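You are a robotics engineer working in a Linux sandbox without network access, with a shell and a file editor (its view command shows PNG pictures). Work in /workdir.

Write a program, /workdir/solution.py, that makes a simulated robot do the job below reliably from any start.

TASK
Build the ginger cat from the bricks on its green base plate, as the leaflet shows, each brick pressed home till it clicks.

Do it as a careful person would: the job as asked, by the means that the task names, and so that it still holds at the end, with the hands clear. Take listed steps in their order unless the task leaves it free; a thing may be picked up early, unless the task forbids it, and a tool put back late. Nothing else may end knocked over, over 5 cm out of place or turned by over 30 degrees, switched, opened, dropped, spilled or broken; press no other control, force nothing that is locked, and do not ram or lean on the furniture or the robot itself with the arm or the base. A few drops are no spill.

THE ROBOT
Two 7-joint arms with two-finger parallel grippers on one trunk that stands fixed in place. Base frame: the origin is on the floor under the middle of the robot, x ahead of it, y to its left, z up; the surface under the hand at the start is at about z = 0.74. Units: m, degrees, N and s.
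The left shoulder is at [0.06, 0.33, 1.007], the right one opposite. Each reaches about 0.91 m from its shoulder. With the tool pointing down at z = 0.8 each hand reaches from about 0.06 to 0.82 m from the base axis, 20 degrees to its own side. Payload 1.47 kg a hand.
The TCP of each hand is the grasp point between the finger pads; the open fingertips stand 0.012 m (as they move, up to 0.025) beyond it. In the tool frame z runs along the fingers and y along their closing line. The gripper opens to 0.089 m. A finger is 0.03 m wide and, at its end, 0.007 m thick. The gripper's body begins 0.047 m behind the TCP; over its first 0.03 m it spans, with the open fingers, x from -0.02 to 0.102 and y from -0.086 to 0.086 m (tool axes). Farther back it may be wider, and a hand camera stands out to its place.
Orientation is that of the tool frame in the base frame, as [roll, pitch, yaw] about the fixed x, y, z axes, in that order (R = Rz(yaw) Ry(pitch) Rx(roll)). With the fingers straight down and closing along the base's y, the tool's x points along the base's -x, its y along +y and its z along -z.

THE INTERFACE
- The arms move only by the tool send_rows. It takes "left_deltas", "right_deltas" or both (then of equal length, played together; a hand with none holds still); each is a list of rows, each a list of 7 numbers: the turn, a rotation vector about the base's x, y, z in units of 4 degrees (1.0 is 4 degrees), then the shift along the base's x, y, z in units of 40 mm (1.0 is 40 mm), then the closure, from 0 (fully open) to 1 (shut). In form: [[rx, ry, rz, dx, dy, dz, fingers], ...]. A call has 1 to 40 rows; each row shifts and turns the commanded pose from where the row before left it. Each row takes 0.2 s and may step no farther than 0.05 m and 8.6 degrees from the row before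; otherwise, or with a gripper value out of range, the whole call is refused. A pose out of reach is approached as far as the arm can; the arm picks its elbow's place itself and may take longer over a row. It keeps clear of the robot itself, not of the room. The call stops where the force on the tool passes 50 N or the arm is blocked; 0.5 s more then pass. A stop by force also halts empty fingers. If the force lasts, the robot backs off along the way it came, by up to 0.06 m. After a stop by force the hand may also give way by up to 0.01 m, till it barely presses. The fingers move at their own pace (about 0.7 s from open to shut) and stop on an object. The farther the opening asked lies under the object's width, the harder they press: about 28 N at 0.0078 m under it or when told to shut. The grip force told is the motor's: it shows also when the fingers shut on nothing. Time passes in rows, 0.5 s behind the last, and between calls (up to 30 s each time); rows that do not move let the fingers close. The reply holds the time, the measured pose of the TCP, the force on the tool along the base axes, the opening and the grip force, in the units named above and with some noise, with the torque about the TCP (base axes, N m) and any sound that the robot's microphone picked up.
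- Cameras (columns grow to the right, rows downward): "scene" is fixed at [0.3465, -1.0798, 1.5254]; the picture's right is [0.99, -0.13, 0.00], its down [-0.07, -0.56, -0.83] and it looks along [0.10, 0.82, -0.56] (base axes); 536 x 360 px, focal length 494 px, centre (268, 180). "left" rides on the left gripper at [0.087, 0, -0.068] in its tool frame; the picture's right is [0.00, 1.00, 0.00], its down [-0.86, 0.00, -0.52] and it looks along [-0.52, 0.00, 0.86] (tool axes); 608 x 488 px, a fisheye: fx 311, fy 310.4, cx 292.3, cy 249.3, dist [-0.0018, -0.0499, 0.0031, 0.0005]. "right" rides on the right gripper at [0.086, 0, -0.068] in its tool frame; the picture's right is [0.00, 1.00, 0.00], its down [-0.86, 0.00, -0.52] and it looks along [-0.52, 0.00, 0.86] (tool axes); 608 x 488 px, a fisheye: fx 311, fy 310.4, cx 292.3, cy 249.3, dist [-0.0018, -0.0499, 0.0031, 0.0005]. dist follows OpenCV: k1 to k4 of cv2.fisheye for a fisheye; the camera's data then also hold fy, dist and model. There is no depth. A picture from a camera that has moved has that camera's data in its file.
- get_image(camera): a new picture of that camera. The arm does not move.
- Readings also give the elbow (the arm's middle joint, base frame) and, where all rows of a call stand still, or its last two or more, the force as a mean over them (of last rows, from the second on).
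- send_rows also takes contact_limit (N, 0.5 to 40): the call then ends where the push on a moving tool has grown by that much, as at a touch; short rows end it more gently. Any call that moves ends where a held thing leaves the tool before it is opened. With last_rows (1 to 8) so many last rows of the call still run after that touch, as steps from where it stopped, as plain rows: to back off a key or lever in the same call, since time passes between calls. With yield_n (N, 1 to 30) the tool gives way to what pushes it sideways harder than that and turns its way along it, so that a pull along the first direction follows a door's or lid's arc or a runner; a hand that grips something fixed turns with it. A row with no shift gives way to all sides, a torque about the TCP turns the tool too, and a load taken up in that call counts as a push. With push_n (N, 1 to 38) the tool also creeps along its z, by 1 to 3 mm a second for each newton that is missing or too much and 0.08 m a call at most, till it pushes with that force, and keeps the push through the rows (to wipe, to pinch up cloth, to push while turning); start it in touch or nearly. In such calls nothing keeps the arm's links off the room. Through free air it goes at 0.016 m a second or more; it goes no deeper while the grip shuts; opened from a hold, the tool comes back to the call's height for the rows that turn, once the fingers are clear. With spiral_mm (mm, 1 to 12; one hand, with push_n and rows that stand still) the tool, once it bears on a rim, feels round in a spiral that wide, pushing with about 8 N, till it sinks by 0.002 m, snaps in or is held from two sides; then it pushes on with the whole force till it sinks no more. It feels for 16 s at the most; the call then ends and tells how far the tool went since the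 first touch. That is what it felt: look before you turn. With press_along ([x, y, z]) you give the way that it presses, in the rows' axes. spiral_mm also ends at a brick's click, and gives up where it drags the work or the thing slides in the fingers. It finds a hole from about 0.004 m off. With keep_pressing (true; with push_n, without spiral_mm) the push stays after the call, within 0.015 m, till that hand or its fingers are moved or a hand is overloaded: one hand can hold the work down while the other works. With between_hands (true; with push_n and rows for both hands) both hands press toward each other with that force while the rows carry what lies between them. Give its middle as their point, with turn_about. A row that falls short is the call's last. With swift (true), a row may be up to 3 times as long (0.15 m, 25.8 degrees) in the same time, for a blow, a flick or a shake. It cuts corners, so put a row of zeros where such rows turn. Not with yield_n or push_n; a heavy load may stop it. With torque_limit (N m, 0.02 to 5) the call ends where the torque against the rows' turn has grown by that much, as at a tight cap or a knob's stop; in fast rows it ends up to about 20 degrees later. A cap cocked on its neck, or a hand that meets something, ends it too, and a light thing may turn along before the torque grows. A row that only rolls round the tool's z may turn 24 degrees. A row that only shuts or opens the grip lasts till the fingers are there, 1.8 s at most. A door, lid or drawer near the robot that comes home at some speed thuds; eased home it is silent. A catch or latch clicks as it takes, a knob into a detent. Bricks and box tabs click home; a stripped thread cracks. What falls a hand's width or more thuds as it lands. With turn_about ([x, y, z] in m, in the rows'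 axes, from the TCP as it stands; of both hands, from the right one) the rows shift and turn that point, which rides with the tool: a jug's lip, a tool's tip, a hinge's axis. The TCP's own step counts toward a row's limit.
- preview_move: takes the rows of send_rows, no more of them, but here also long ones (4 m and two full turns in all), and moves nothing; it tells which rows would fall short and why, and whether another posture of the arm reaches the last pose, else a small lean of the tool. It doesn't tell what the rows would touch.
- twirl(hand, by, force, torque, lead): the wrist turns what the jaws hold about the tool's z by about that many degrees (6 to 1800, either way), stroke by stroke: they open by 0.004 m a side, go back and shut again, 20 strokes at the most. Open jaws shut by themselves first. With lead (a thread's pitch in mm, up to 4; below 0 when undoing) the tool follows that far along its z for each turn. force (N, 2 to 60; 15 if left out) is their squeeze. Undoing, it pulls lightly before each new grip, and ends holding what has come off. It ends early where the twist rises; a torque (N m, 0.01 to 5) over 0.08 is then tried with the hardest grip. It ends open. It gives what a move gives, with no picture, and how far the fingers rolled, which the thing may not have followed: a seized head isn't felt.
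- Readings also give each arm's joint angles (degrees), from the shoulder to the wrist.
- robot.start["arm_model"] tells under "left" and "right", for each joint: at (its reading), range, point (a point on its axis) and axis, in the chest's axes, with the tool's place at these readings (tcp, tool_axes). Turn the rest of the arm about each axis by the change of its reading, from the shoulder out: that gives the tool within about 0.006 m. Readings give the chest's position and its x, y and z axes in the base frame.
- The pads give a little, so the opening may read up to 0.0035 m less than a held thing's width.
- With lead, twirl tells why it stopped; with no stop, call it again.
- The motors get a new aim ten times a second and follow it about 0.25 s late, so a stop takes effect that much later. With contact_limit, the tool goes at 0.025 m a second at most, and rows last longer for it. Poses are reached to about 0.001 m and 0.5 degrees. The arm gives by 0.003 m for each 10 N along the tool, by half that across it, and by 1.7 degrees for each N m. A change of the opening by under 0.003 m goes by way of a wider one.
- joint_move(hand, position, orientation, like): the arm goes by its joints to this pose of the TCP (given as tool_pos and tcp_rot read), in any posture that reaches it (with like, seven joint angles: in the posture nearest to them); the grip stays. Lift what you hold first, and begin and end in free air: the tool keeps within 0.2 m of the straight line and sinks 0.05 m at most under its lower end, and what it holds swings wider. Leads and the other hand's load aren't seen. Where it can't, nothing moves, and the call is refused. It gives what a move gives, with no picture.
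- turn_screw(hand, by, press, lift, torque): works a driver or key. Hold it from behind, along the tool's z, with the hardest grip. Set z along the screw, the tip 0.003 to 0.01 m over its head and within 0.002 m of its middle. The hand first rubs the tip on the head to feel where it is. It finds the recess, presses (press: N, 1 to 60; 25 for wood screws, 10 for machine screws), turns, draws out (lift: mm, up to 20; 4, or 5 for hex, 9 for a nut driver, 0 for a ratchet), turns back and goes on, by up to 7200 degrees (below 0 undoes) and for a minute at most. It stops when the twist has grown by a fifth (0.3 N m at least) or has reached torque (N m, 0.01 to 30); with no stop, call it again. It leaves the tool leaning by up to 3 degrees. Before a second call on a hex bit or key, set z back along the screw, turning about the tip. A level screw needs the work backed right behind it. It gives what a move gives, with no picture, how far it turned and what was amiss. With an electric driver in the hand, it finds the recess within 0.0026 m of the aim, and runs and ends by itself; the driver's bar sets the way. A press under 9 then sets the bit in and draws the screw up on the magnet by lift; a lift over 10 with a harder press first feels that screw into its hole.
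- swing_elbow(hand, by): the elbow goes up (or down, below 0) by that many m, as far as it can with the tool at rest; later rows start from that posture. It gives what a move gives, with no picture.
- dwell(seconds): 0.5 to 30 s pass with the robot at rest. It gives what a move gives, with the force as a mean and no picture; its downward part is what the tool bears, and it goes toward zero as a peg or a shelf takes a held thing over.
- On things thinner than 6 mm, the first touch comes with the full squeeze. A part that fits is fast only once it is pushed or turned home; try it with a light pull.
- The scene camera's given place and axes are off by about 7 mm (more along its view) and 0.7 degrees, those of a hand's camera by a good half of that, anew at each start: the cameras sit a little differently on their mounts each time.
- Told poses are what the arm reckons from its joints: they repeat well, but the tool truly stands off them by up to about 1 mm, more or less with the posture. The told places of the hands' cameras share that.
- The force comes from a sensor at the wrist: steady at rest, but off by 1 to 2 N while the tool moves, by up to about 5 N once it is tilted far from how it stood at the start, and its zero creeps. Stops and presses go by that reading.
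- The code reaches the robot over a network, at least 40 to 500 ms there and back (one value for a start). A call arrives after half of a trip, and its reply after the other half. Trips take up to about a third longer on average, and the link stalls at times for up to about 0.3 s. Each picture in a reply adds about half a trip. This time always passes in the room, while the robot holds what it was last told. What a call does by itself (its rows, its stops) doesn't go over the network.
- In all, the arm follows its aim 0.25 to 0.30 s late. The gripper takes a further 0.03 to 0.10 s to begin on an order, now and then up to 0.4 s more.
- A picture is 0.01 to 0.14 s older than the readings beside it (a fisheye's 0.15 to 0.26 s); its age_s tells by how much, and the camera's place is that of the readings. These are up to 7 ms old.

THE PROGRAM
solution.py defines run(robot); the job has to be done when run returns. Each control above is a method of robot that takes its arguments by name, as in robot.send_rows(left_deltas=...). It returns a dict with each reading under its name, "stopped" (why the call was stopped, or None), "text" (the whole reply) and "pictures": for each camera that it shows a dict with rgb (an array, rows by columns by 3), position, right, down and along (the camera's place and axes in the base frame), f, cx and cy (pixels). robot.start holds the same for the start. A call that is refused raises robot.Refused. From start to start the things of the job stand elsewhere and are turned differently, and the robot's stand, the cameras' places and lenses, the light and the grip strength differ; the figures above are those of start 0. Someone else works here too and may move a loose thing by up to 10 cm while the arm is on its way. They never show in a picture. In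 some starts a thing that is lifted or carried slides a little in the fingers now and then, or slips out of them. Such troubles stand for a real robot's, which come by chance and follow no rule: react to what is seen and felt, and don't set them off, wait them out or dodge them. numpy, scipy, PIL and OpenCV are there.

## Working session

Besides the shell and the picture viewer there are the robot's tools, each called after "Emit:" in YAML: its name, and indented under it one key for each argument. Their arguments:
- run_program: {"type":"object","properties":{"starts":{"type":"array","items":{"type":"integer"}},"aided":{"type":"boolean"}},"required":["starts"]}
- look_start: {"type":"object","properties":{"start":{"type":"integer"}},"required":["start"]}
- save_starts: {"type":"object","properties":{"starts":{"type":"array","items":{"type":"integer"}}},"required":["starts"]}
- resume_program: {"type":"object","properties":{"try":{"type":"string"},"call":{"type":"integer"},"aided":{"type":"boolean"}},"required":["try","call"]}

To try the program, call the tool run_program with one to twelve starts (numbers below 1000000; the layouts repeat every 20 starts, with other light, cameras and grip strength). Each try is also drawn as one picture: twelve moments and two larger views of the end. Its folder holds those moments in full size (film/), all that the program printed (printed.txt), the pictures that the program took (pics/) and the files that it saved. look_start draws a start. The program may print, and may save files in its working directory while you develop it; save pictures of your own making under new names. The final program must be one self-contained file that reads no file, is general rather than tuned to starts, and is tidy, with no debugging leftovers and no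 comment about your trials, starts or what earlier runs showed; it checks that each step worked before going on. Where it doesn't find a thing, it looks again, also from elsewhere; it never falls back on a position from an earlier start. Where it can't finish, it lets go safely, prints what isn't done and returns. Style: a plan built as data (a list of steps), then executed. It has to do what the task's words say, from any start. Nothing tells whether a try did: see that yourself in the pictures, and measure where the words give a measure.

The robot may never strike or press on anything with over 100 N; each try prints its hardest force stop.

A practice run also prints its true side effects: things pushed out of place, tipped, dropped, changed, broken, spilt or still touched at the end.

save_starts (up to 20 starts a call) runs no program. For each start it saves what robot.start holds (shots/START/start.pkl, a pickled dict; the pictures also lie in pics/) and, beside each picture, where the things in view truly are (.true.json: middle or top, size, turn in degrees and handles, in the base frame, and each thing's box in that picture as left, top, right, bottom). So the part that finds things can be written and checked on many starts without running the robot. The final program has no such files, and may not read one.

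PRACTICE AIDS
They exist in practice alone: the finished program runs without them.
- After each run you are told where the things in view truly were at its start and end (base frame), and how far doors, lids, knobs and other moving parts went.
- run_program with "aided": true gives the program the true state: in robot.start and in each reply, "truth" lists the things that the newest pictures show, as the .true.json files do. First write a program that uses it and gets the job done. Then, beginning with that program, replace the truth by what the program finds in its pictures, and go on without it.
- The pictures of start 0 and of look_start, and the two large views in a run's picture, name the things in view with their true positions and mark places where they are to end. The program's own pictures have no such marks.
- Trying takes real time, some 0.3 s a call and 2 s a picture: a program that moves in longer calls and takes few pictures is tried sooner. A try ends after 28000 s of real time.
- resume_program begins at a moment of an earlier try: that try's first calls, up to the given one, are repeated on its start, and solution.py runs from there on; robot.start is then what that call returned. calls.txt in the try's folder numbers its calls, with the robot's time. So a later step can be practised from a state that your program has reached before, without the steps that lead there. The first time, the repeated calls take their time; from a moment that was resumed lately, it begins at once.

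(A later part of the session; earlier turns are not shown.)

View /workdir/runs/012_start108/film.png

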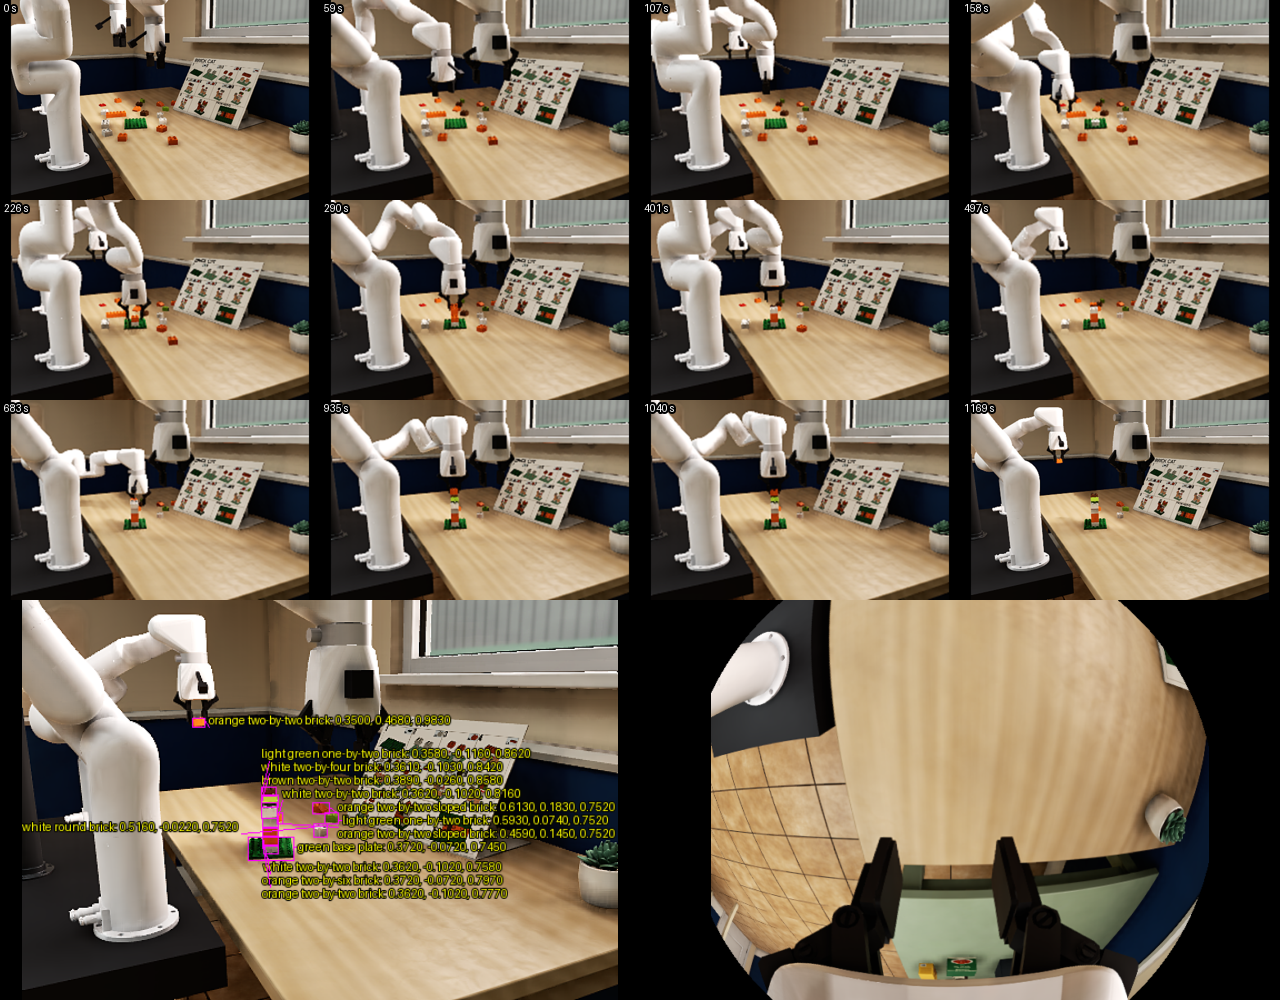

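```bash
cd /workdir && wc -l dev/*.py && cat dev/p1_vision.py
```

```text
    7 dev/build.py
   38 dev/devtail.py
    4 dev/ed.py
   28 dev/exphead.py
   29 dev/geo.py
   14 dev/leaf.py
  371 dev/p1_vision.py
  267 dev/p2_find.py
  154 dev/p3_arm.py
  508 dev/p4_job.py
   27 dev/stiff.py
   14 dev/t1.py
   38 dev/t10.py
   32 dev/t2.py
   26 dev/t3.py
   23 dev/t4.py
   13 dev/t5.py
   27 dev/t6.py
   18 dev/t7.py
   19 dev/t8.py
   10 dev/t9.py
   36 dev/util.py
 1703 total
"""Build the brick cat of the leaflet on its base plate.

Things are found by fitting edge models of them to the pictures of the hand cameras. Each hand camera is
calibrated on the base plate. A held brick and the model are measured in one picture, lined up, and the brick is
pressed straight down until it clicks.
"""
from collections import Counter, namedtuple
from itertools import chain

import cv2
import numpy as np
from scipy.optimize import least_squares
from scipy.spatial.transform import Rotation

# ---------------------------------------------------------------------------------------------------- the plan

PITCH, BRICK, FLAT, PLAY = 0.016, 0.0192, 0.0064, 0.0004
STUD_HEIGHT, STUD_RADIUS, STUD_BORE = 0.0043, 0.0046, 0.0029
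TABLE = 0.74

# along: the brick's middle in studs from the plate's middle, toward the head; height: its foot above the plate;
# turn: degrees about the vertical; studs: how many it is pressed onto; beside: a neighbour stands on its head side.
Step = namedtuple("Step", "panel colour shape along height turn studs beside", defaults=(0, 4, False))
PLAN = [
    Step(2, "white", "2x2", 2, 0),
    Step(2, "white", "2x2", -2, 0),
    Step(3, "orange", "2x2", 2, BRICK),
    Step(3, "orange", "2x2", -2, BRICK),
    Step(4, "orange", "2x6", 0, 2 * BRICK, studs=8),
    Step(5, "white", "2x2", 2, 3 * BRICK),
    Step(5, "brown", "2x2", 0, 3 * BRICK, beside=True),
    Step(5, "orange", "2x2", -2, 3 * BRICK, beside=True),
    Step(6, "red", "flat", 2, 4 * BRICK),
    Step(6, "orange", "2x2", -3, 4 * BRICK, studs=2),
    Step(7, "white", "2x4", 2, 4 * BRICK + FLAT),
    Step(7, "brown", "2x2", -3, 5 * BRICK),
    Step(8, "lime", "1x2", 3.5, 5 * BRICK + FLAT, studs=2),
    Step(8, "orange", "2x2", 2, 5 * BRICK + FLAT, beside=True),
    Step(8, "lime", "1x2", 0.5, 5 * BRICK + FLAT, studs=2, beside=True),
    Step(9, "orange", "slope", 3, 6 * BRICK + FLAT, turn=180),
    Step(9, "orange", "slope", 1, 6 * BRICK + FLAT, beside=True),
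    Step(9, "white", "round", -3, 6 * BRICK),
]
KINDS = {(step.colour, step.shape) for step in PLAN}

# ---------------------------------------------------------------------------------------------------- geometry

EX, EY, EZ = np.eye(3)


def pose(place=(0, 0, 0), turn=(0, 0, 0)):
    """4x4 pose from a place and a rotation vector in degrees."""
    m = np.eye(4)
    m[:3, :3] = Rotation.from_rotvec(np.array(turn, float), degrees=True).as_matrix()
    m[:3, 3] = place
    return m


def upright(x, y, z, yaw):
    return pose((x, y, z), (0, 0, yaw))


def raised(m, height):
    return pose(height * EZ) @ m


def turned(m, angles):
    return [m @ upright(0, 0, 0, angle) for angle in angles]


def apply(m, points):
    return np.asarray(points) @ m[:3, :3].T + m[:3, 3]


def turn_of(m):
    return Rotation.from_matrix(m[:3, :3]).as_rotvec(degrees=True)


def bearing(v):
    return np.degrees(np.arctan2(v[1], v[0]))


def yaw_of(m):
    return bearing(m[:3, 0])


def direction(angle):
    return np.array([np.cos(np.radians(angle)), np.sin(np.radians(angle)), 0])


def wrap(angle, period=360):
    return (angle + period / 2) % period - period / 2


def unit(v):
    return v / np.maximum(np.linalg.norm(v, axis=-1, keepdims=True), 1e-12)


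def grid(*axes):
    return np.stack(np.meshgrid(*axes, indexing="ij"), -1).reshape(-1, len(axes))


def spread(half, step):
    """Values from -half to half, at most a step apart, zero among them."""
    return np.linspace(-half, half, 2 * int(np.ceil(half / step)) + 1)


inv, norm = np.linalg.inv, np.linalg.norm


def line_samples(a, b, side1, side2, step):
    """Edge samples, each: point, tangent and the outward normals of the two faces that meet there."""
    a, b = np.array(a, float), np.array(b, float)
    count = max(1, int(round(norm(b - a) / step)))
    return [(a + (b - a) * (i + 0.5) / count, unit(b - a), side1, side2) for i in range(count)]


def ring_samples(centre, radius, face, step, wall=False):
    count = 4 * int(np.ceil(np.pi * radius / 2 / step))
    spokes = [direction(360 * (i + 0.5) / count) for i in range(count)]
    return [(centre + radius * s, np.cross(EZ, s), face, s if wall else face) for s in spokes]


class Shape:
    """Edge model of a brick. Origin: middle of its foot; x along its columns of studs; a slope falls toward +x."""
    STEP = 0.0025

    def __init__(self, columns, rows, height, symmetry, form="box"):
        self.symmetry, self.height = symmetry, height
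        a, b = self.half = np.array([columns, rows]) * PITCH / 2 - PLAY / 2
        self.studs = (grid(range(columns), range(rows)) - (np.array([columns, rows]) - 1) / 2) * PITCH
        profile = [(-a, PLAY / 2), (a, PLAY / 2), (a, height), (-a, height)]
        if form == "slope":
            profile[2:3] = [(a, 0.004), (0, height)]
            self.studs = self.studs[self.studs[:, 0] < 0]
        profile = np.array([(x, 0, z) for x, z in profile])
        normals = unit(np.cross(EY, np.roll(profile, -1, 0) - profile))
        planes = [(*n, n @ p) for n, p in zip(normals, profile)] + [(*EY, b), (*-EY, b)]
        corners = [p + s * b * EY for p in profile for s in (-1, 1)]
        edges = []
        if form == "round":
            edges += ring_samples(0 * EZ, a, -EZ, self.STEP, True) + ring_samples(height * EZ, a, EZ, self.STEP, True)
            planes += [(*direction(t), a) for t in range(15, 360, 30)]
            corners = [a * direction(t) + z * EZ for t in range(0, 360, 30) for z in (0, height)]
        else:
            for i, p in enumerate(profile):
                edges += line_samples(p - b * EY, p + b * EY, normals[i], normals[i - 1], self.STEP)
                for side in (-EY, EY):
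                    edges += line_samples(profile[i - 1] + b * side, p + b * side, normals[i - 1], side, self.STEP)
        outline = len(edges)
        for x, y in self.studs:
            for radius in (STUD_RADIUS, STUD_BORE):
                edges += ring_samples(np.array([x, y, height + STUD_HEIGHT]), radius, EZ, self.STEP)
        self.edges = np.array(edges)
        self.outline = np.arange(len(edges)) < outline
        self.planes, self.corners = np.array(planes), np.array(corners)
        self.middle = np.array([0, 0, height / 2])

    def hides(self, place, eye, points):
        """Which of the points this brick, at that place, hides from the eye."""
        back = inv(place)
        points, eye = apply(back, points), apply(back, eye)
        hidden = solid_hides(self.planes, eye, points)
        low = ~hidden & (points[:, 2] < self.height + STUD_HEIGHT - 0.0005)
        if eye[2] > self.height + 0.02 and low.any():
            slant = (eye - points[low])[:, :2] / (eye - points[low])[:, 2:]
            for z in (self.height + STUD_HEIGHT / 2, self.height + STUD_HEIGHT):
                passing = points[low, :2] + slant * (z - points[low, 2:])
                hidden[low] |= norm(passing[:, None] - self.studs, axis=2).min(1) < STUD_RADIUS + 0.0005
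        return hidden


def solid_hides(planes, eye, points):
    """Which lines from the points to the eye cross the convex solid."""
    outside = points @ planes[:, :3].T - (planes[:, 3] + 0.0003)
    rate = unit(eye - points) @ planes[:, :3].T + 1e-12
    crossing = -outside / rate
    enter = np.where(rate < 0, crossing, -np.inf).max(1)
    leave = np.where(rate > 0, crossing, np.inf).min(1)
    return leave > np.maximum(enter, 0.003)


def box_planes(low, high):
    return np.c_[np.vstack([np.eye(3), -np.eye(3)]), np.r_[high, -np.array(low)]]


SHAPES = {
    "2x2": Shape(2, 2, BRICK, 90), "2x4": Shape(4, 2, BRICK, 180), "2x6": Shape(6, 2, BRICK, 180),
    "1x2": Shape(1, 2, BRICK, 180), "flat": Shape(2, 2, FLAT, 90), "slope": Shape(2, 2, BRICK, 360, "slope"),
    "round": Shape(2, 2, BRICK, 90, "round"),
}
PLATE = Shape(8, 6, FLAT, 180)


def finger_reach(opening):
    """How far the fingertips stand beyond the TCP."""
    return np.interp(opening, [0, 0.016, 0.032, 0.049, 0.0615, 0.089], [0.0246, 0.025, 0.0247, 0.023, 0.0208, 0.0122])


# ---------------------------------------------------------------------------------------------------- pictures

def sample(image, pixels):
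    """Bilinear values of the image at an array of pixels (rows, columns, 2)."""
    return cv2.remap(image, np.asarray(pixels, np.float32), None, cv2.INTER_LINEAR)


def gradients(rgb, gamma):
    image = cv2.GaussianBlur(255 * (rgb.astype(np.float32) / 255 + 0.02) ** gamma, (0, 0), 0.6)
    return cv2.Scharr(image, -1, 1, 0, scale=1 / 32), cv2.Scharr(image, -1, 0, 1, scale=1 / 32)


class View:
    """A picture of a hand camera with its geometry and its edges.

    Edges are told from noise on a perceptual scale (grain) and located in near-linear light (gx, gy), where blur
    does not shift them.
    """

    def __init__(self, picture, tool, opening, mount):
        self.rgb, self.tool, self.opening = picture["rgb"], tool, opening
        axes = Rotation.from_matrix(np.array([picture[k] for k in ("right", "down", "along")]).T)
        self.told = pose(picture["position"], axes.as_rotvec(degrees=True))
        self.camera = self.told @ mount
        self.focal = np.array([picture["f"], picture["fy"]])
        self.centre = np.array([picture["cx"], picture["cy"]])
        self.lens = np.r_[np.array(picture["dist"])[::-1], 1]
        self.gx, self.gy = gradients(self.rgb, 1.8)
        gx, gy = gradients(self.rgb, 0.75)
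        xx, xy, yy = (gx * gx).sum(2), (gx * gy).sum(2), (gy * gy).sum(2)
        self.power = xx + yy
        self.faint = 2 + 1.5 * float(np.sqrt(np.percentile(self.power[40:280, 120:480], 40)))
        level = self.power + self.faint ** 2 + 0.3 * cv2.GaussianBlur(self.power, (0, 0), 2)
        self.grain = {0: np.dstack([(xx - yy) / level, 2 * xy / level])}

    @property
    def eye(self):
        return self.camera[:3, 3]

    def project(self, points, camera=None):
        camera = self.camera if camera is None else camera
        p = (np.asarray(points) - camera[:3, 3]) @ camera[:3, :3]
        r = np.maximum(np.hypot(p[..., 0], p[..., 1]), 1e-9)
        angle = np.minimum(np.arctan2(r, p[..., 2]), 1.45)
        return self.centre + self.focal * p[..., :2] * (angle * np.polyval(self.lens, angle ** 2) / r)[..., None]

    def on_level(self, pixels, z):
        """Where the pixels' rays meet the level z."""
        p = (np.asarray(pixels, float) - self.centre) / self.focal
        bent = np.minimum(norm(p, axis=-1, keepdims=True), 1.1)
        angle = bent
        for _ in range(12):
            angle = bent / np.polyval(self.lens, angle ** 2)
        rays = np.concatenate([unit(p) * np.sin(angle), np.cos(angle)], -1) @ self.camera[:3, :3].T
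        return self.eye + rays * (z - self.eye[2]) / np.minimum(rays[..., 2:], -0.01)

    def shows(self, points):
        """Which points lie in the picture and not behind the gripper."""
        pixels = self.project(points)
        shown = (pixels > 3).all(1) & (pixels < np.array(self.rgb.shape[1::-1]) - 4).all(1)
        shown &= norm((pixels - self.centre) / self.focal, axis=1) < 0.97
        back = inv(self.tool)
        points, eye = apply(back, points), apply(back, self.eye)
        y, z = self.opening / 2 + 0.0008, finger_reach(self.opening)
        boxes = [((-0.016, y, z - 0.06), (0.016, y + 0.008, z + 0.001)),
                 ((-0.016, y, z - 0.06), (0.016, y + 0.014, z - 0.019)),
                 ((-0.02, y + 0.002, -0.06), (0.02, 0.075, z - 0.045))]
        for low, high in boxes:
            for flip in ((1, 1, 1), (1, -1, 1)):
                shown &= ~solid_hides(box_planes(low, high), eye * flip, points * flip)
        return shown & (unit(points - eye) @ (0.44, 0, 0.9) > 0)

    def across(self, points, tangents):
        """Pixels of edge samples and the unit normals of the edges there."""
        pixels = self.project(points)
        along = unit(self.project(points + 1e-4 * tangents) - pixels)
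        return pixels, along[..., ::-1] * (1, -1)

    def support(self, pixels, normals, blur=0):
        """From -1 to 1: how clearly the picture has an edge with that normal at each pixel."""
        if blur not in self.grain:
            self.grain[blur] = cv2.GaussianBlur(self.grain[0], (0, 0), blur)
        grain = sample(self.grain[blur], pixels if pixels.ndim == 3 else pixels[None]).reshape(pixels.shape)
        x, y = np.moveaxis(normals.astype(np.float32), -1, 0)
        return grain[..., 0] * (x * x - y * y) + grain[..., 1] * (2 * x * y)

    def nearest_edges(self, pixels, normals, reach):
        """Distance along each normal to the likeliest edge within reach, and how far to trust it."""
        steps = spread(reach + 1, 0.5)
        at = pixels[:, None] + steps[:, None] * normals[:, None]
        gx, gy = sample(self.gx, at), sample(self.gy, at)
        nx, ny = normals[:, 0, None, None], normals[:, 1, None, None]
        rise = cv2.blur(norm(gx * nx + gy * ny, axis=2), (3, 1))
        trust = np.maximum(self.support(at, normals[:, None]), 0)
        peak = (rise[:, 1:-1] > rise[:, :-2]) & (rise[:, 1:-1] >= rise[:, 2:])
        best = (peak * (trust * np.exp(-(steps / reach) ** 2))[:, 1:-1]).argmax(1) + 1
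        rows = np.arange(len(pixels))
        before, top, after = (rise[rows, best + i] for i in (-1, 0, 1))
        fraction = np.clip(0.5 * (after - before) / np.maximum(2 * top - before - after, 1e-6), -0.5, 0.5)
        return steps[best] + fraction * (steps[1] - steps[0]), trust[rows, best] * peak[rows, best - 1]


def facing(edges, eye):
    sight = unit(eye - edges[..., 0, :])
    return np.maximum((sight * edges[..., 2, :]).sum(-1), (sight * edges[..., 3, :]).sum(-1)) > 0.1


def moved(edges, m):
    edges = edges @ m[:3, :3].T
    edges[..., 0, :] += m[:3, 3]
    return edges


def visible_edges(view, parts, place, others=()):
    """The edge samples that the view shows of the parts (shape, pose) of a body at a place, in the body's frame."""
    edges = np.concatenate([moved(shape.edges, m) for shape, m in parts])
    world = moved(edges, place)
    keep = facing(world, view.eye) & view.shows(world[:, 0])
    for shape, m in [(shape, place @ m) for shape, m in parts] + list(others):
        keep[keep] = ~shape.hides(m, view.eye, world[keep, 0])
    return edges[keep]


def align(groups, model, leeway, reaches):
    """Robust least squares of edge samples against pictures.

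    groups: (view, edges); model(x) gives for each group the body's and the camera's pose; leeway: how far each
    parameter is expected to be from zero; reaches: the search distance in pixels of each round.
    """
    leeway = np.array(leeway, float)
    x = np.zeros(len(leeway))

    def pixels(values):
        return np.concatenate([view.project(apply(body, edges[:, 0]), camera)
                               for (view, edges), (body, camera) in zip(groups, model(values * leeway))])

    for reach in reaches:
        now = pixels(x)
        found, first = [], 0
        for (view, edges), (body, _) in zip(groups, model(x * leeway)):
            if len(edges):
                world = moved(edges, body)
                normals = view.across(world[:, 0], world[:, 1])[1]
                found.append((normals, *view.nearest_edges(now[first:first + len(edges)], normals, reach)))
                first += len(edges)
        if not found:
            break
        normals, gap, trust = (np.concatenate(column) for column in zip(*found))
        slope = np.stack([((pixels(x + 0.01 * e) - now) * normals).sum(1) / 0.01 for e in np.eye(len(x))], 1)
        change = np.zeros(len(x))
        for scale in (reach, reach / 2, reach / 3):
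            weight = trust / (1 + ((gap - slope @ change) / scale) ** 2) ** 2
            change = np.linalg.solve(slope.T * weight @ slope + np.eye(len(x)), slope.T * weight @ gap - x)
        x += change
    return x * leeway


def nudge(place, x):
    """The pose shifted by x[:3] and turned by x[3:6], both in its own axes."""
    return place @ pose(x[:3], x[3:6])


def refine(view, edges, place, leeway, reaches=(3, 2, 1.5)):
    return nudge(place, align([(view, edges)], lambda x: [(nudge(place, x), view.camera)], leeway, reaches))


def agreement(view, edges, place):
    """Mean support that the picture gives to the edges of a body at a place."""
    if len(edges) < 8:
        return 0.0
    world = moved(edges, place)
    return float(view.support(*view.across(world[:, 0], world[:, 1])).mean())
```

```bash
cd /workdir && cat dev/p2_find.py
```

```text
# ---------------------------------------------------------------------------------------------------- finding things

WORK_AREA = np.array([[0.15, -0.66], [0.88, 0.66]])
ALONE = np.eye(4)
CONVINCING = 0.27


def search(view, edges, places, half, step, chance=0.15):
    """The best of the places, each also tried shifted along its own x and y by up to half."""
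    shifts = grid(spread(half[0], step), spread(half[1], step))
    blur = round(min(step, 0.002) * view.focal[0] / norm(view.eye - places[0][:3, 3])) / 2
    best = -np.inf, places[0]
    for place in places:
        world = moved(edges, place)
        world = world[facing(world, view.eye)]
        if len(world):
            pixels = view.project(world[:, 0] + (shifts @ place[:3, :2].T)[:, None])
            scores = (view.support(pixels, view.across(world[:, 0], world[:, 1])[1], blur) - chance).sum(1)
            if scores.max() > best[0]:
                best = scores.max(), place @ pose((*shifts[scores.argmax()], 0))
    return best[1]


def silhouette(view, points, grow=0):
    """Mask of the convex outline of the points, grown or shrunk by that many pixels."""
    mask = np.zeros(view.rgb.shape[:2], np.uint8)
    hull = cv2.convexHull(np.round(view.project(points)).astype(np.int32))
    cv2.fillConvexPoly(mask, hull, 1)
    if grow:
        cv2.polylines(mask, [hull], True, int(grow > 0), 2 * abs(grow))
    return mask > 0


def level_map(view, z, steepest):
    """Points of a level, 2 mm apart, their pixels, and which of them the view shows steeply enough."""
    xs, ys = (np.arange(low, high, 0.002) for low, high in WORK_AREA.T)
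    points = grid(xs, ys, [z])
    shown = norm(points[:, :2] - view.eye[:2], axis=1) < (view.eye[2] - z) * np.tan(np.radians(steepest))
    shown[shown] = view.shows(points[shown])
    points = points.reshape(len(xs), len(ys), 3)
    return points, view.project(points), shown.reshape(len(xs), len(ys))


def plate_green(rgb):
    r, g, b = np.moveaxis(rgb.astype(np.float32), -1, 0)
    return (g > 1.15 * r + 6) & (g > b + 4) & (b - r > -0.45 * (g - r))


def guess_plate(view):
    """The place of a plate-sized rectangle that covers the most green, or None."""
    points, pixels, shown = level_map(view, TABLE + FLAT, 66)
    green = shown & plate_green(sample(view.rgb, pixels))
    votes = np.where(green, 1, -0.3 * shown).astype(np.float32)
    row, column = np.unravel_index(cv2.blur(green.astype(np.float32), (55, 55)).argmax(), green.shape)
    best = 400, None
    for yaw in range(0, 180, 2):
        c, s, _ = direction(yaw)
        to_map = np.array([[c, s, column - 80 * (c + s)], [-s, c, row - 80 * (c - s)]])
        patch = cv2.warpAffine(votes, to_map, (161, 161), flags=cv2.WARP_INVERSE_MAP | cv2.INTER_LINEAR)
        _, score, _, at = cv2.minMaxLoc(cv2.boxFilter(patch, -1, (49, 65), normalize=False))
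        if score > best[0]:
            y, x = to_map @ (*at, 1) * 0.002
            best = score, upright(points[0, 0, 0] + x, points[0, 0, 1] + y, TABLE, yaw)
    return best[1]


def fit_model(view, parts, guess, others=(), rough=False):
    """Pose and agreement of the plate with the bricks on it, near a guess. rough: the camera is not calibrated."""
    edges = visible_edges(view, parts, guess, others)
    if len(edges) < 150:
        return guess, 0.0
    few = edges[::1 + len(edges) // 500 * 2]
    places = [raised(p, lift) for p in turned(guess, spread(5.6, 1.4)) for lift in spread(0.012 * rough, 0.003)]
    leeway = (0.003, 0.003, 0.005, 0.5, 0.5, 2) if rough else (0.003, 0.003, 0.001, 0.1, 0.1, 2)
    place = refine(view, edges, search(view, few, places, (0.008, 0.008), 0.0014), leeway, (4, 3, 2))
    place = search(view, edges, [place], (3 * PITCH, 3 * PITCH), 1.01 * PITCH)
    edges = visible_edges(view, parts, place, others)
    place = refine(view, edges, place, leeway, (2, 1.5, 1.5))
    return place, agreement(view, edges, place)


def fit_mount(views, places):
    """How a camera sits on its mount, given where the plate seems to be in its views.

    Returns the correction of the camera's told pose, the plate's pose and the worst view's misfit in pixels.
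    """
    marks = grid(spread(PLATE.half[0], 0.04), spread(PLATE.half[1], 0.05), [FLAT])
    shown = [marks[view.shows(apply(place, marks))] for view, place in zip(views, places)]
    seen = [view.project(apply(place, points)) for view, place, points in zip(views, places, shown)]
    leeway = np.array([0.004, 0.004, 0.007, 0.5, 0.5, 0.5, 0.05, 0.05, 10])

    def model(x):
        x = x * leeway
        return pose(x[:3], x[3:6]), upright(*(places[-1][:2, 3] + x[6:8]), TABLE, yaw_of(places[-1]) + x[8])

    def misfits(x):
        mount, plate = model(x)
        return [(view.project(apply(plate, points), view.told @ mount) - pixels).ravel()
                for view, points, pixels in zip(views, shown, seen)]

    best = least_squares(lambda x: np.concatenate(misfits(x) + [x]), np.zeros(9)).x
    return (*model(best), max(np.sqrt(np.mean(misfit ** 2)) for misfit in misfits(best)))


def fit_held(view, shape, held):
    """Pose of a held brick in the tool's frame, near the last known one, and its agreement."""
    body, guess = SHAPES[shape], view.tool @ held
    spin = 8 if shape == "round" else 0

    def fit(places, leeway):
        place = search(view, visible_edges(view, [(body, ALONE)], guess), places, (0.007, 0.0008), 0.0008)
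        edges = visible_edges(view, [(body, ALONE)], place)
        place = refine(view, edges, place, leeway, (3, 2, 1.5, 1.5))
        return inv(view.tool) @ place, agreement(view, edges, place)

    firm = fit(turned(guess, spread(spin, 2)), (0.002, 0.001, 0.0001, 0.1, 0.2, 1 + spin / 4))
    slides = grid([0], [0], spread(0.006, 0.0015), [0], spread(15, 3), spread(spin, 4))
    slid = fit([nudge(guess, x) for x in slides], (0.002, 0.001, 0.002, 0.3, 3, 1 + spin / 4))
    trace("held", (inv(held) @ firm[0])[:3, 3] * 1000, turn_of(inv(held) @ firm[0]), firm[1], "free", (inv(held) @ slid[0])[:3, 3] * 1000, turn_of(inv(held) @ slid[0]), slid[1])  # DEV
    change = inv(held) @ slid[0]
    plain = abs(change[2, 3]) > 0.0018 or abs(turn_of(change)[1]) > 2.8
    return slid if plain and slid[1] > firm[1] + 0.04 else firm


class Brick:
    """A loose brick as one picture shows it."""

    def __init__(self, view, shape, place):
        self.shape, self.place, self.colour = shape, place, None
        self.body = SHAPES[shape]
        edges = visible_edges(view, [(self.body, ALONE)], place)
        self.agreement = agreement(view, edges, place)
        self.studs = agreement(view, edges[edges[:, 0, 2] > self.body.height + 0.001], place)
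        self.score = len(edges) * (self.agreement - 0.25)
        self.distance = norm(view.eye - self.middle)

    @property
    def kind(self):
        return self.colour, self.shape

    @property
    def middle(self):
        return apply(self.place, self.body.middle)

    @property
    def corners(self):
        return apply(self.place, self.body.corners)

    def gap(self, point):
        """Distance from the brick's body to a point."""
        size = (*self.body.half, self.body.height / 2)
        return norm(np.maximum(abs(apply(inv(self.place), point) - self.body.middle) - size, 0), axis=-1)

    def overlaps(self, other):
        return min(self.gap(other.middle), other.gap(self.middle)) < 0.0075


def best_of(bricks):
    return max(bricks, key=lambda brick: brick.score, default=None)


def colours_of(view, brick):
    """The colours that a brick may have. Its most vivid pixels count, against the table round it: that discounts
    glare and shade."""
    ring = brick.middle * (1, 1, 0) + [(brick.body.half.max() + 0.02) * direction(t) + TABLE * EZ for t in range(0, 360, 10)]
    ring = ring[view.shows(ring) & ~brick.body.hides(brick.place, view.eye, ring)]
    smooth = cv2.GaussianBlur(view.rgb, (0, 0), 0.7)
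    inside = smooth[silhouette(view, brick.corners, -1)]
    if len(ring) < 6 or len(inside) < 30:
        return []
    around = sample(smooth, view.project(ring)[None])[0]
    if plate_green(inside).mean() > 0.5 or plate_green(around).mean() > 0.6:
        return []
    r, g, b = ((inside / np.percentile(around[:, 0] + 0.1, 65)) ** 2.2 + 0.002).T
    most, least = np.maximum(r, g), np.minimum(g, b)
    if np.percentile(g / r, 8) > 0.55:
        return ["lime" if np.percentile(least / most, 15) < 0.17 else "white"]
    vivid = most - least >= np.percentile(most - least, 60)
    if np.median((most - least)[vivid]) < 0.35:
        return ["brown"]
    hue = np.median(((g - b) / np.maximum(r - b, 0.001))[vivid])
    return ["red"] * int(hue < 0.1) + ["orange"] * int(hue > 0.03)


def fit_brick(view, shape, guess, half, turn, step):
    body = SHAPES[shape]
    place = search(view, body.edges[::2], turned(guess, range(0, body.symmetry, turn)), (half, half), step)
    edges = visible_edges(view, [(body, ALONE)], place)
    return Brick(view, shape, refine(view, edges, place, (0.003, 0.003, 0.0003, 0, 0, 5), (3, 2, 1.5, 1.5)))


def identify(view, spot):
    """The brick that best explains the picture round a spot, or None: small shapes first, then others on their studs."""
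    fits = [fit_brick(view, shape, upright(*spot[:2], TABLE, 0), 0.018, 10, 0.0018) for shape in ("flat", "2x2", "1x2", "round")]
    if best_of(fits).score < 0:
        return None
    for shape in ("2x2", "1x2", "slope", "2x4", "2x6"):
        fits.append(fit_brick(view, shape, best_of(fits[1:]).place, 2.5 * PITCH, 90, 0.51 * PITCH))
    colours = colours_of(view, best_of(fits))
    for brick in fits:
        brick.colour = next((colour for colour in colours if (colour, brick.shape) in KINDS), None)
    return best_of(brick for brick in fits if brick.colour and brick.agreement > 0.3 and brick.studs > 0.15)


def find_bricks(view, known):
    """The loose bricks that a view shows whole; known: (shape, pose) of the things that are something else."""
    points, pixels, shown = level_map(view, TABLE + 0.017, 54)
    shown = cv2.erode(shown.astype(np.uint8), np.ones((3, 3), np.uint8)) > 0
    untried = cv2.erode(shown.astype(np.uint8), np.ones((11, 11), np.uint8)) > 0
    sharp = np.minimum(norm(view.grain[0], axis=2) / 0.65, 1) ** 4
    ways = sample(unit(view.grain[0]), pixels)
    for shape, place in known:
        sharp[silhouette(view, apply(place, shape.corners), 6)] = 0
    bricks = []
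    for _ in range(30):
        amount = sample(sharp, pixels) * shown
        one_way = norm(cv2.GaussianBlur(ways * amount[..., None], (0, 0), 6), axis=2)
        busy = (cv2.GaussianBlur(amount, (0, 0), 6) - one_way) * untried
        if busy.max() < 0.1:
            break
        spot = points.reshape(-1, 3)[busy.argmax()]
        untried &= norm(points - spot, axis=2) > 0.022
        brick = identify(view, spot)
        if brick:
            sharp[silhouette(view, brick.corners, 6)] = 0
            bricks.append(brick)
    return [a for a in bricks
            if view.shows(a.corners).mean() > 0.8 and not any(b.score > a.score and a.overlaps(b) for b in bricks)]


class Leaflet:
    """Edge model of the leaning A3 leaflet with its ruled panels. Origin: middle of its foot; x points to its back."""

    def __init__(self):
        up, face = np.array([0.5, 0, 0.866]), np.array([-0.866, 0, 0.5])
        lines = [((-0.21, v), (0.21, v)) for v in (0, 0, 0.297)]
        lines += [((y, 0), (y, 0.297)) for y in (-0.21, 0.21)]
        lines += [((-0.2, v), (0.2, v)) for v in (0.008, 0.094, 0.181, 0.267)]
        lines += [((y, 0.094), (y, 0.267)) for y in (-0.1005, 0, 0.1005)]
        lines += [((y, 0.008), (y, 0.094)) for y in (-0.05, 0.1005)]
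        self.edges = np.array([edge for (y0, v0), (y1, v1) in lines
                               for edge in line_samples(y0 * EY + v0 * up, y1 * EY + v1 * up, face, face, 0.015)])
        self.corners = np.array([(x, y, z) for x, z in ((0, 0), (0.149, 0.257), (0.17, 0)) for y in spread(0.21, 0.06)])
        self.points = grid(spread(0.21, 0.015), np.linspace(0, 0.297, 21)) @ np.array([EY, up])


LEAFLET = Leaflet()


def find_leaflet(views):
    """The leaflet's pose, or None: a coarse search over the far part of the table, then a fit."""
    spots = grid(np.arange(0.45, 1.0, 0.008), np.arange(-0.6, 0.6, 0.016), [TABLE])
    guesses = []
    for yaw in range(-40, 41, 2):
        edges = moved(LEAFLET.edges[::4], upright(0, 0, 0, yaw))
        total = sum(view.support(*view.across(spots[:, None] + edges[:, 0], edges[:, 1]), 3).sum(1) for view in views)
        guesses += [(total[i], upright(*spots[i], yaw)) for i in np.argsort(total)[-2:]]
    best = 10, None
    for _, guess in sorted(guesses, key=lambda g: -g[0])[:8]:
        groups = [(view, LEAFLET.edges[view.shows(apply(guess, LEAFLET.edges[:, 0]))]) for view in views]
        place = nudge(guess, align(groups, lambda x: [(nudge(guess, x), view.camera) for view in views],
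                                   (0.01, 0.01, 0.002, 0, 0.5, 2), (6, 4, 3, 2)))
        score = sum(len(edges) * (agreement(view, edges, place) - CONVINCING) for view, edges in groups)
        if score > best[0]:
            best = score, place
    trace("leaflet score", best[0])  # DEV
    return best[1]
```

```bash
cd /workdir && cat dev/p3_arm.py
```

```text
# ---------------------------------------------------------------------------------------------------- the arms

DOWN = pose(turn=(0, 180, 0))
WRIST, REACH = 0.247, 0.708
OPEN, AJAR, SHUT = 0.0, 0.48, 1.0

# Boxes in the tool's frame round the hand with its fingers ajar: finger, its root, linkage, body, camera.
HAND = np.array([((-0.015, 0.016, -0.25), (0.015, 0.0305, 0.0245)), ((-0.016, 0.016, -0.25), (0.016, 0.038, 0.005)),
                 ((-0.02, 0, -0.25), (0.02, 0.066, -0.015)), ((-0.04, 0, -0.25), (0.04, 0.06, -0.047)),
                 ((0, 0, -0.25), (0.115, 0.025, -0.047))])


class Mishap(Exception):
    """Something went wrong that a fresh look and another try may mend."""


def hand_pose(place, heading):
    """The tool pointing down, its camera looking along the heading."""
    return upright(*place, heading) @ DOWN


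def clearance(tool, points):
    """Least distance from the hand to the points."""
    points = apply(inv(tool), points[norm(points[:, :2] - tool[:2, 3], axis=1) < 0.2])
    points[:, 1] = abs(points[:, 1])
    outside = np.maximum(np.maximum(HAND[:, :1] - points, points - HAND[:, 1:]), 0)
    return norm(outside, axis=2).min(initial=0.1)


class Arm:
    """One arm with its readings and its camera.

    aim: the pose that it was last told; brick: what it holds; held: that brick's pose in the tool's frame.
    """

    def __init__(self, robot, side):
        self.robot, self.side, self.reply = robot, side, robot.start
        self.sign = 1 if side == "left" else -1
        self.shoulder = np.add(robot.start["chest position"], robot.start["arm_model"][side]["point"][0])
        self.rest = hand_pose((0.35, 0.47 * self.sign, 1.0), 90 * self.sign)
        self.mount, self.closure, self.aim = np.eye(4), OPEN, self.tool
        self.brick, self.held, self.clicks = None, None, 0

    def read(self, name):
        return np.array(self.reply[f"{self.side}_{name}"])

    @property
    def tool(self):
        turn = Rotation.from_euler("xyz", self.read("tcp_rot"), degrees=True)
        return pose(self.read("tool_pos"), turn.as_rotvec(degrees=True))

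    def look(self):
        picture = self.robot.get_image(camera=self.side)["pictures"][self.side]
        keep(self, picture)  # DEV
        return View(picture, self.tool, float(self.read("opening")), self.mount)

    def wrist(self, tool):
        """From the shoulder to the wrist."""
        return tool[:3, 3] - WRIST * tool[:3, 2] - self.shoulder

    def twist(self, tool):
        """The hand's turn against the arm. The last joint's range runs from about 0 to 340."""
        return 165 + wrap(self.sign * (bearing(tool[:3, 1]) - 90 - bearing(self.wrist(tool))) - 165)

    def strain(self, tool):
        """A cost that grows toward the limits of reach and twist and is infinite beyond them."""
        stretch, spare = norm(self.wrist(tool)), 168 - abs(self.twist(tool) - 172)
        if stretch > REACH or spare < 0:
            return np.inf
        return 2 * stretch + (max(stretch - 0.65, 0) / 0.03) ** 2 + (max(35 - spare, 0) / 18) ** 2

    def drawn_in(self, tool):
        """The pose, shifted level toward the shoulder if it is out of reach."""
        wrist = self.wrist(tool)
        excess = norm(wrist[:2]) - np.sqrt(REACH ** 2 - wrist[2] ** 2)
        return pose(-max(excess, 0) * unit(wrist * (1, 1, 0))) @ tool

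    def give(self):
        """The arm's compliance at the tool in m/N: a push from below also drives the hand outward."""
        wrist = self.wrist(self.tool)
        square, axes = wrist[:2] @ wrist[:2], upright(0, 0, 0, bearing(wrist))[:3, :3]
        return axes @ np.array([[0.65, 0, 0.3], [0, 4 * square, 0], [0.3, 0, 0.3 + 1.2 * square]]) @ axes.T / 1000

    def path(self, a, b, stride=0.04, swing=8):
        """Poses from a to b on a straight line, turning the way that the wrist allows."""
        yaw = wrap(bearing(self.wrist(b)) - bearing(self.wrist(a))) + self.sign * (self.twist(b) - self.twist(a))
        lean = turn_of(upright(0, 0, 0, -yaw) @ b @ inv(a))
        shift = (b - a)[:3, 3]
        count = int(max(norm(shift) / stride, (abs(yaw) + norm(lean)) / swing)) + 1
        return [upright(*(a[:3, 3] + t * shift), t * yaw) @ pose(turn=t * lean) @ pose(turn=turn_of(a))
                for t in np.arange(1, count + 1) / count]

    def rows(self, goals, stride, swing):
        poses = [self.aim]
        for goal in goals:
            poses += self.path(poses[-1], goal, stride, swing)
        return [[*map(float, turn_of(b @ inv(a)) / 4), *map(float, (b - a)[:3, 3] / 0.04), self.closure]
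                for a, b in zip(poses, poses[1:])]

    def send(self, goals, stride, rest, **options):
        """Go through the goals, then stand still for some rows; whether the arm got through without a stop."""
        rows = self.rows(goals, stride, 8) + [[0, 0, 0, 0, 0, 0, self.closure]] * rest
        for first in range(0, len(rows), 40):
            self.reply = self.robot.send_rows(**{f"{self.side}_deltas": rows[first:first + 40]}, **options)
            self.clicks += sum(line.count("click") for line in self.reply["text"].splitlines() if line.startswith("heard"))
            heard(self)  # DEV
            if self.reply["stopped"]:
                self.aim = self.tool
                return False
        self.aim = [self.aim, *goals][-1]
        return True

    def trim(self, share):
        """Keep the aim true to the readings: by this share of a small gap, and by all that a gap is larger."""
        gap = np.r_[(self.tool - self.aim)[:3, 3], turn_of(self.tool @ inv(self.aim))]
        usual = np.repeat([0.0008, 0.4], 3)
        if (abs(gap) > usual).any(): trace("   gap", gap[:3] * 1000, gap[3:])  # DEV
        gap -= (1 - share) * np.clip(gap, -usual, usual)
        self.aim = pose(self.aim[:3, 3] + gap[:3], gap[3:]) @ pose(turn=turn_of(self.aim))

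    def reaches(self, goals):
        try:
            reply = self.robot.preview_move(**{f"{self.side}_deltas": self.rows(goals, 0.3, 45)})
        except self.robot.Refused:
            return False
        if "every row is in reach" not in reply["text"]: trace("preview", [l for l in reply["text"].splitlines() if "short" in l][:1])  # DEV
        return "every row is in reach" in reply["text"]

    def move(self, *goals, stride=0.04, rest=1):
        """Move through free air."""
        for _ in range(2):
            if not self.send(goals, stride, rest):
                raise Mishap(f"the {self.side} arm was stopped: {self.reply['stopped']}")
            if self.brick and self.read("opening") < 0.004:
                raise Mishap("the brick slipped out of the fingers")
            self.trim(0)
            goals = goals[-1:]
            if norm((self.tool - goals[0])[:3, 3]) < 0.002:
                return
        if norm((self.tool - goals[0])[:3, 3]) > 0.01:
            raise Mishap(f"the {self.side} arm fell short")

    def feel(self, goal, force):
        """Go slowly toward the goal; whether the hand touched something on the way."""
        return not self.send([goal], 0.003, 2, contact_limit=force)

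    def bear(self, load, unloaded):
        """Shift the aim of a hand that rests on something so that it bears this load straight down."""
        change = (load * EZ - (self.read("contact_force") - unloaded)) * (0.4, 0.4, 1)
        self.send([pose(-self.give() @ change) @ self.aim], 0.002, 2)

    def grip(self, closure):
        self.closure = closure
        self.send([], 0, 2)
```

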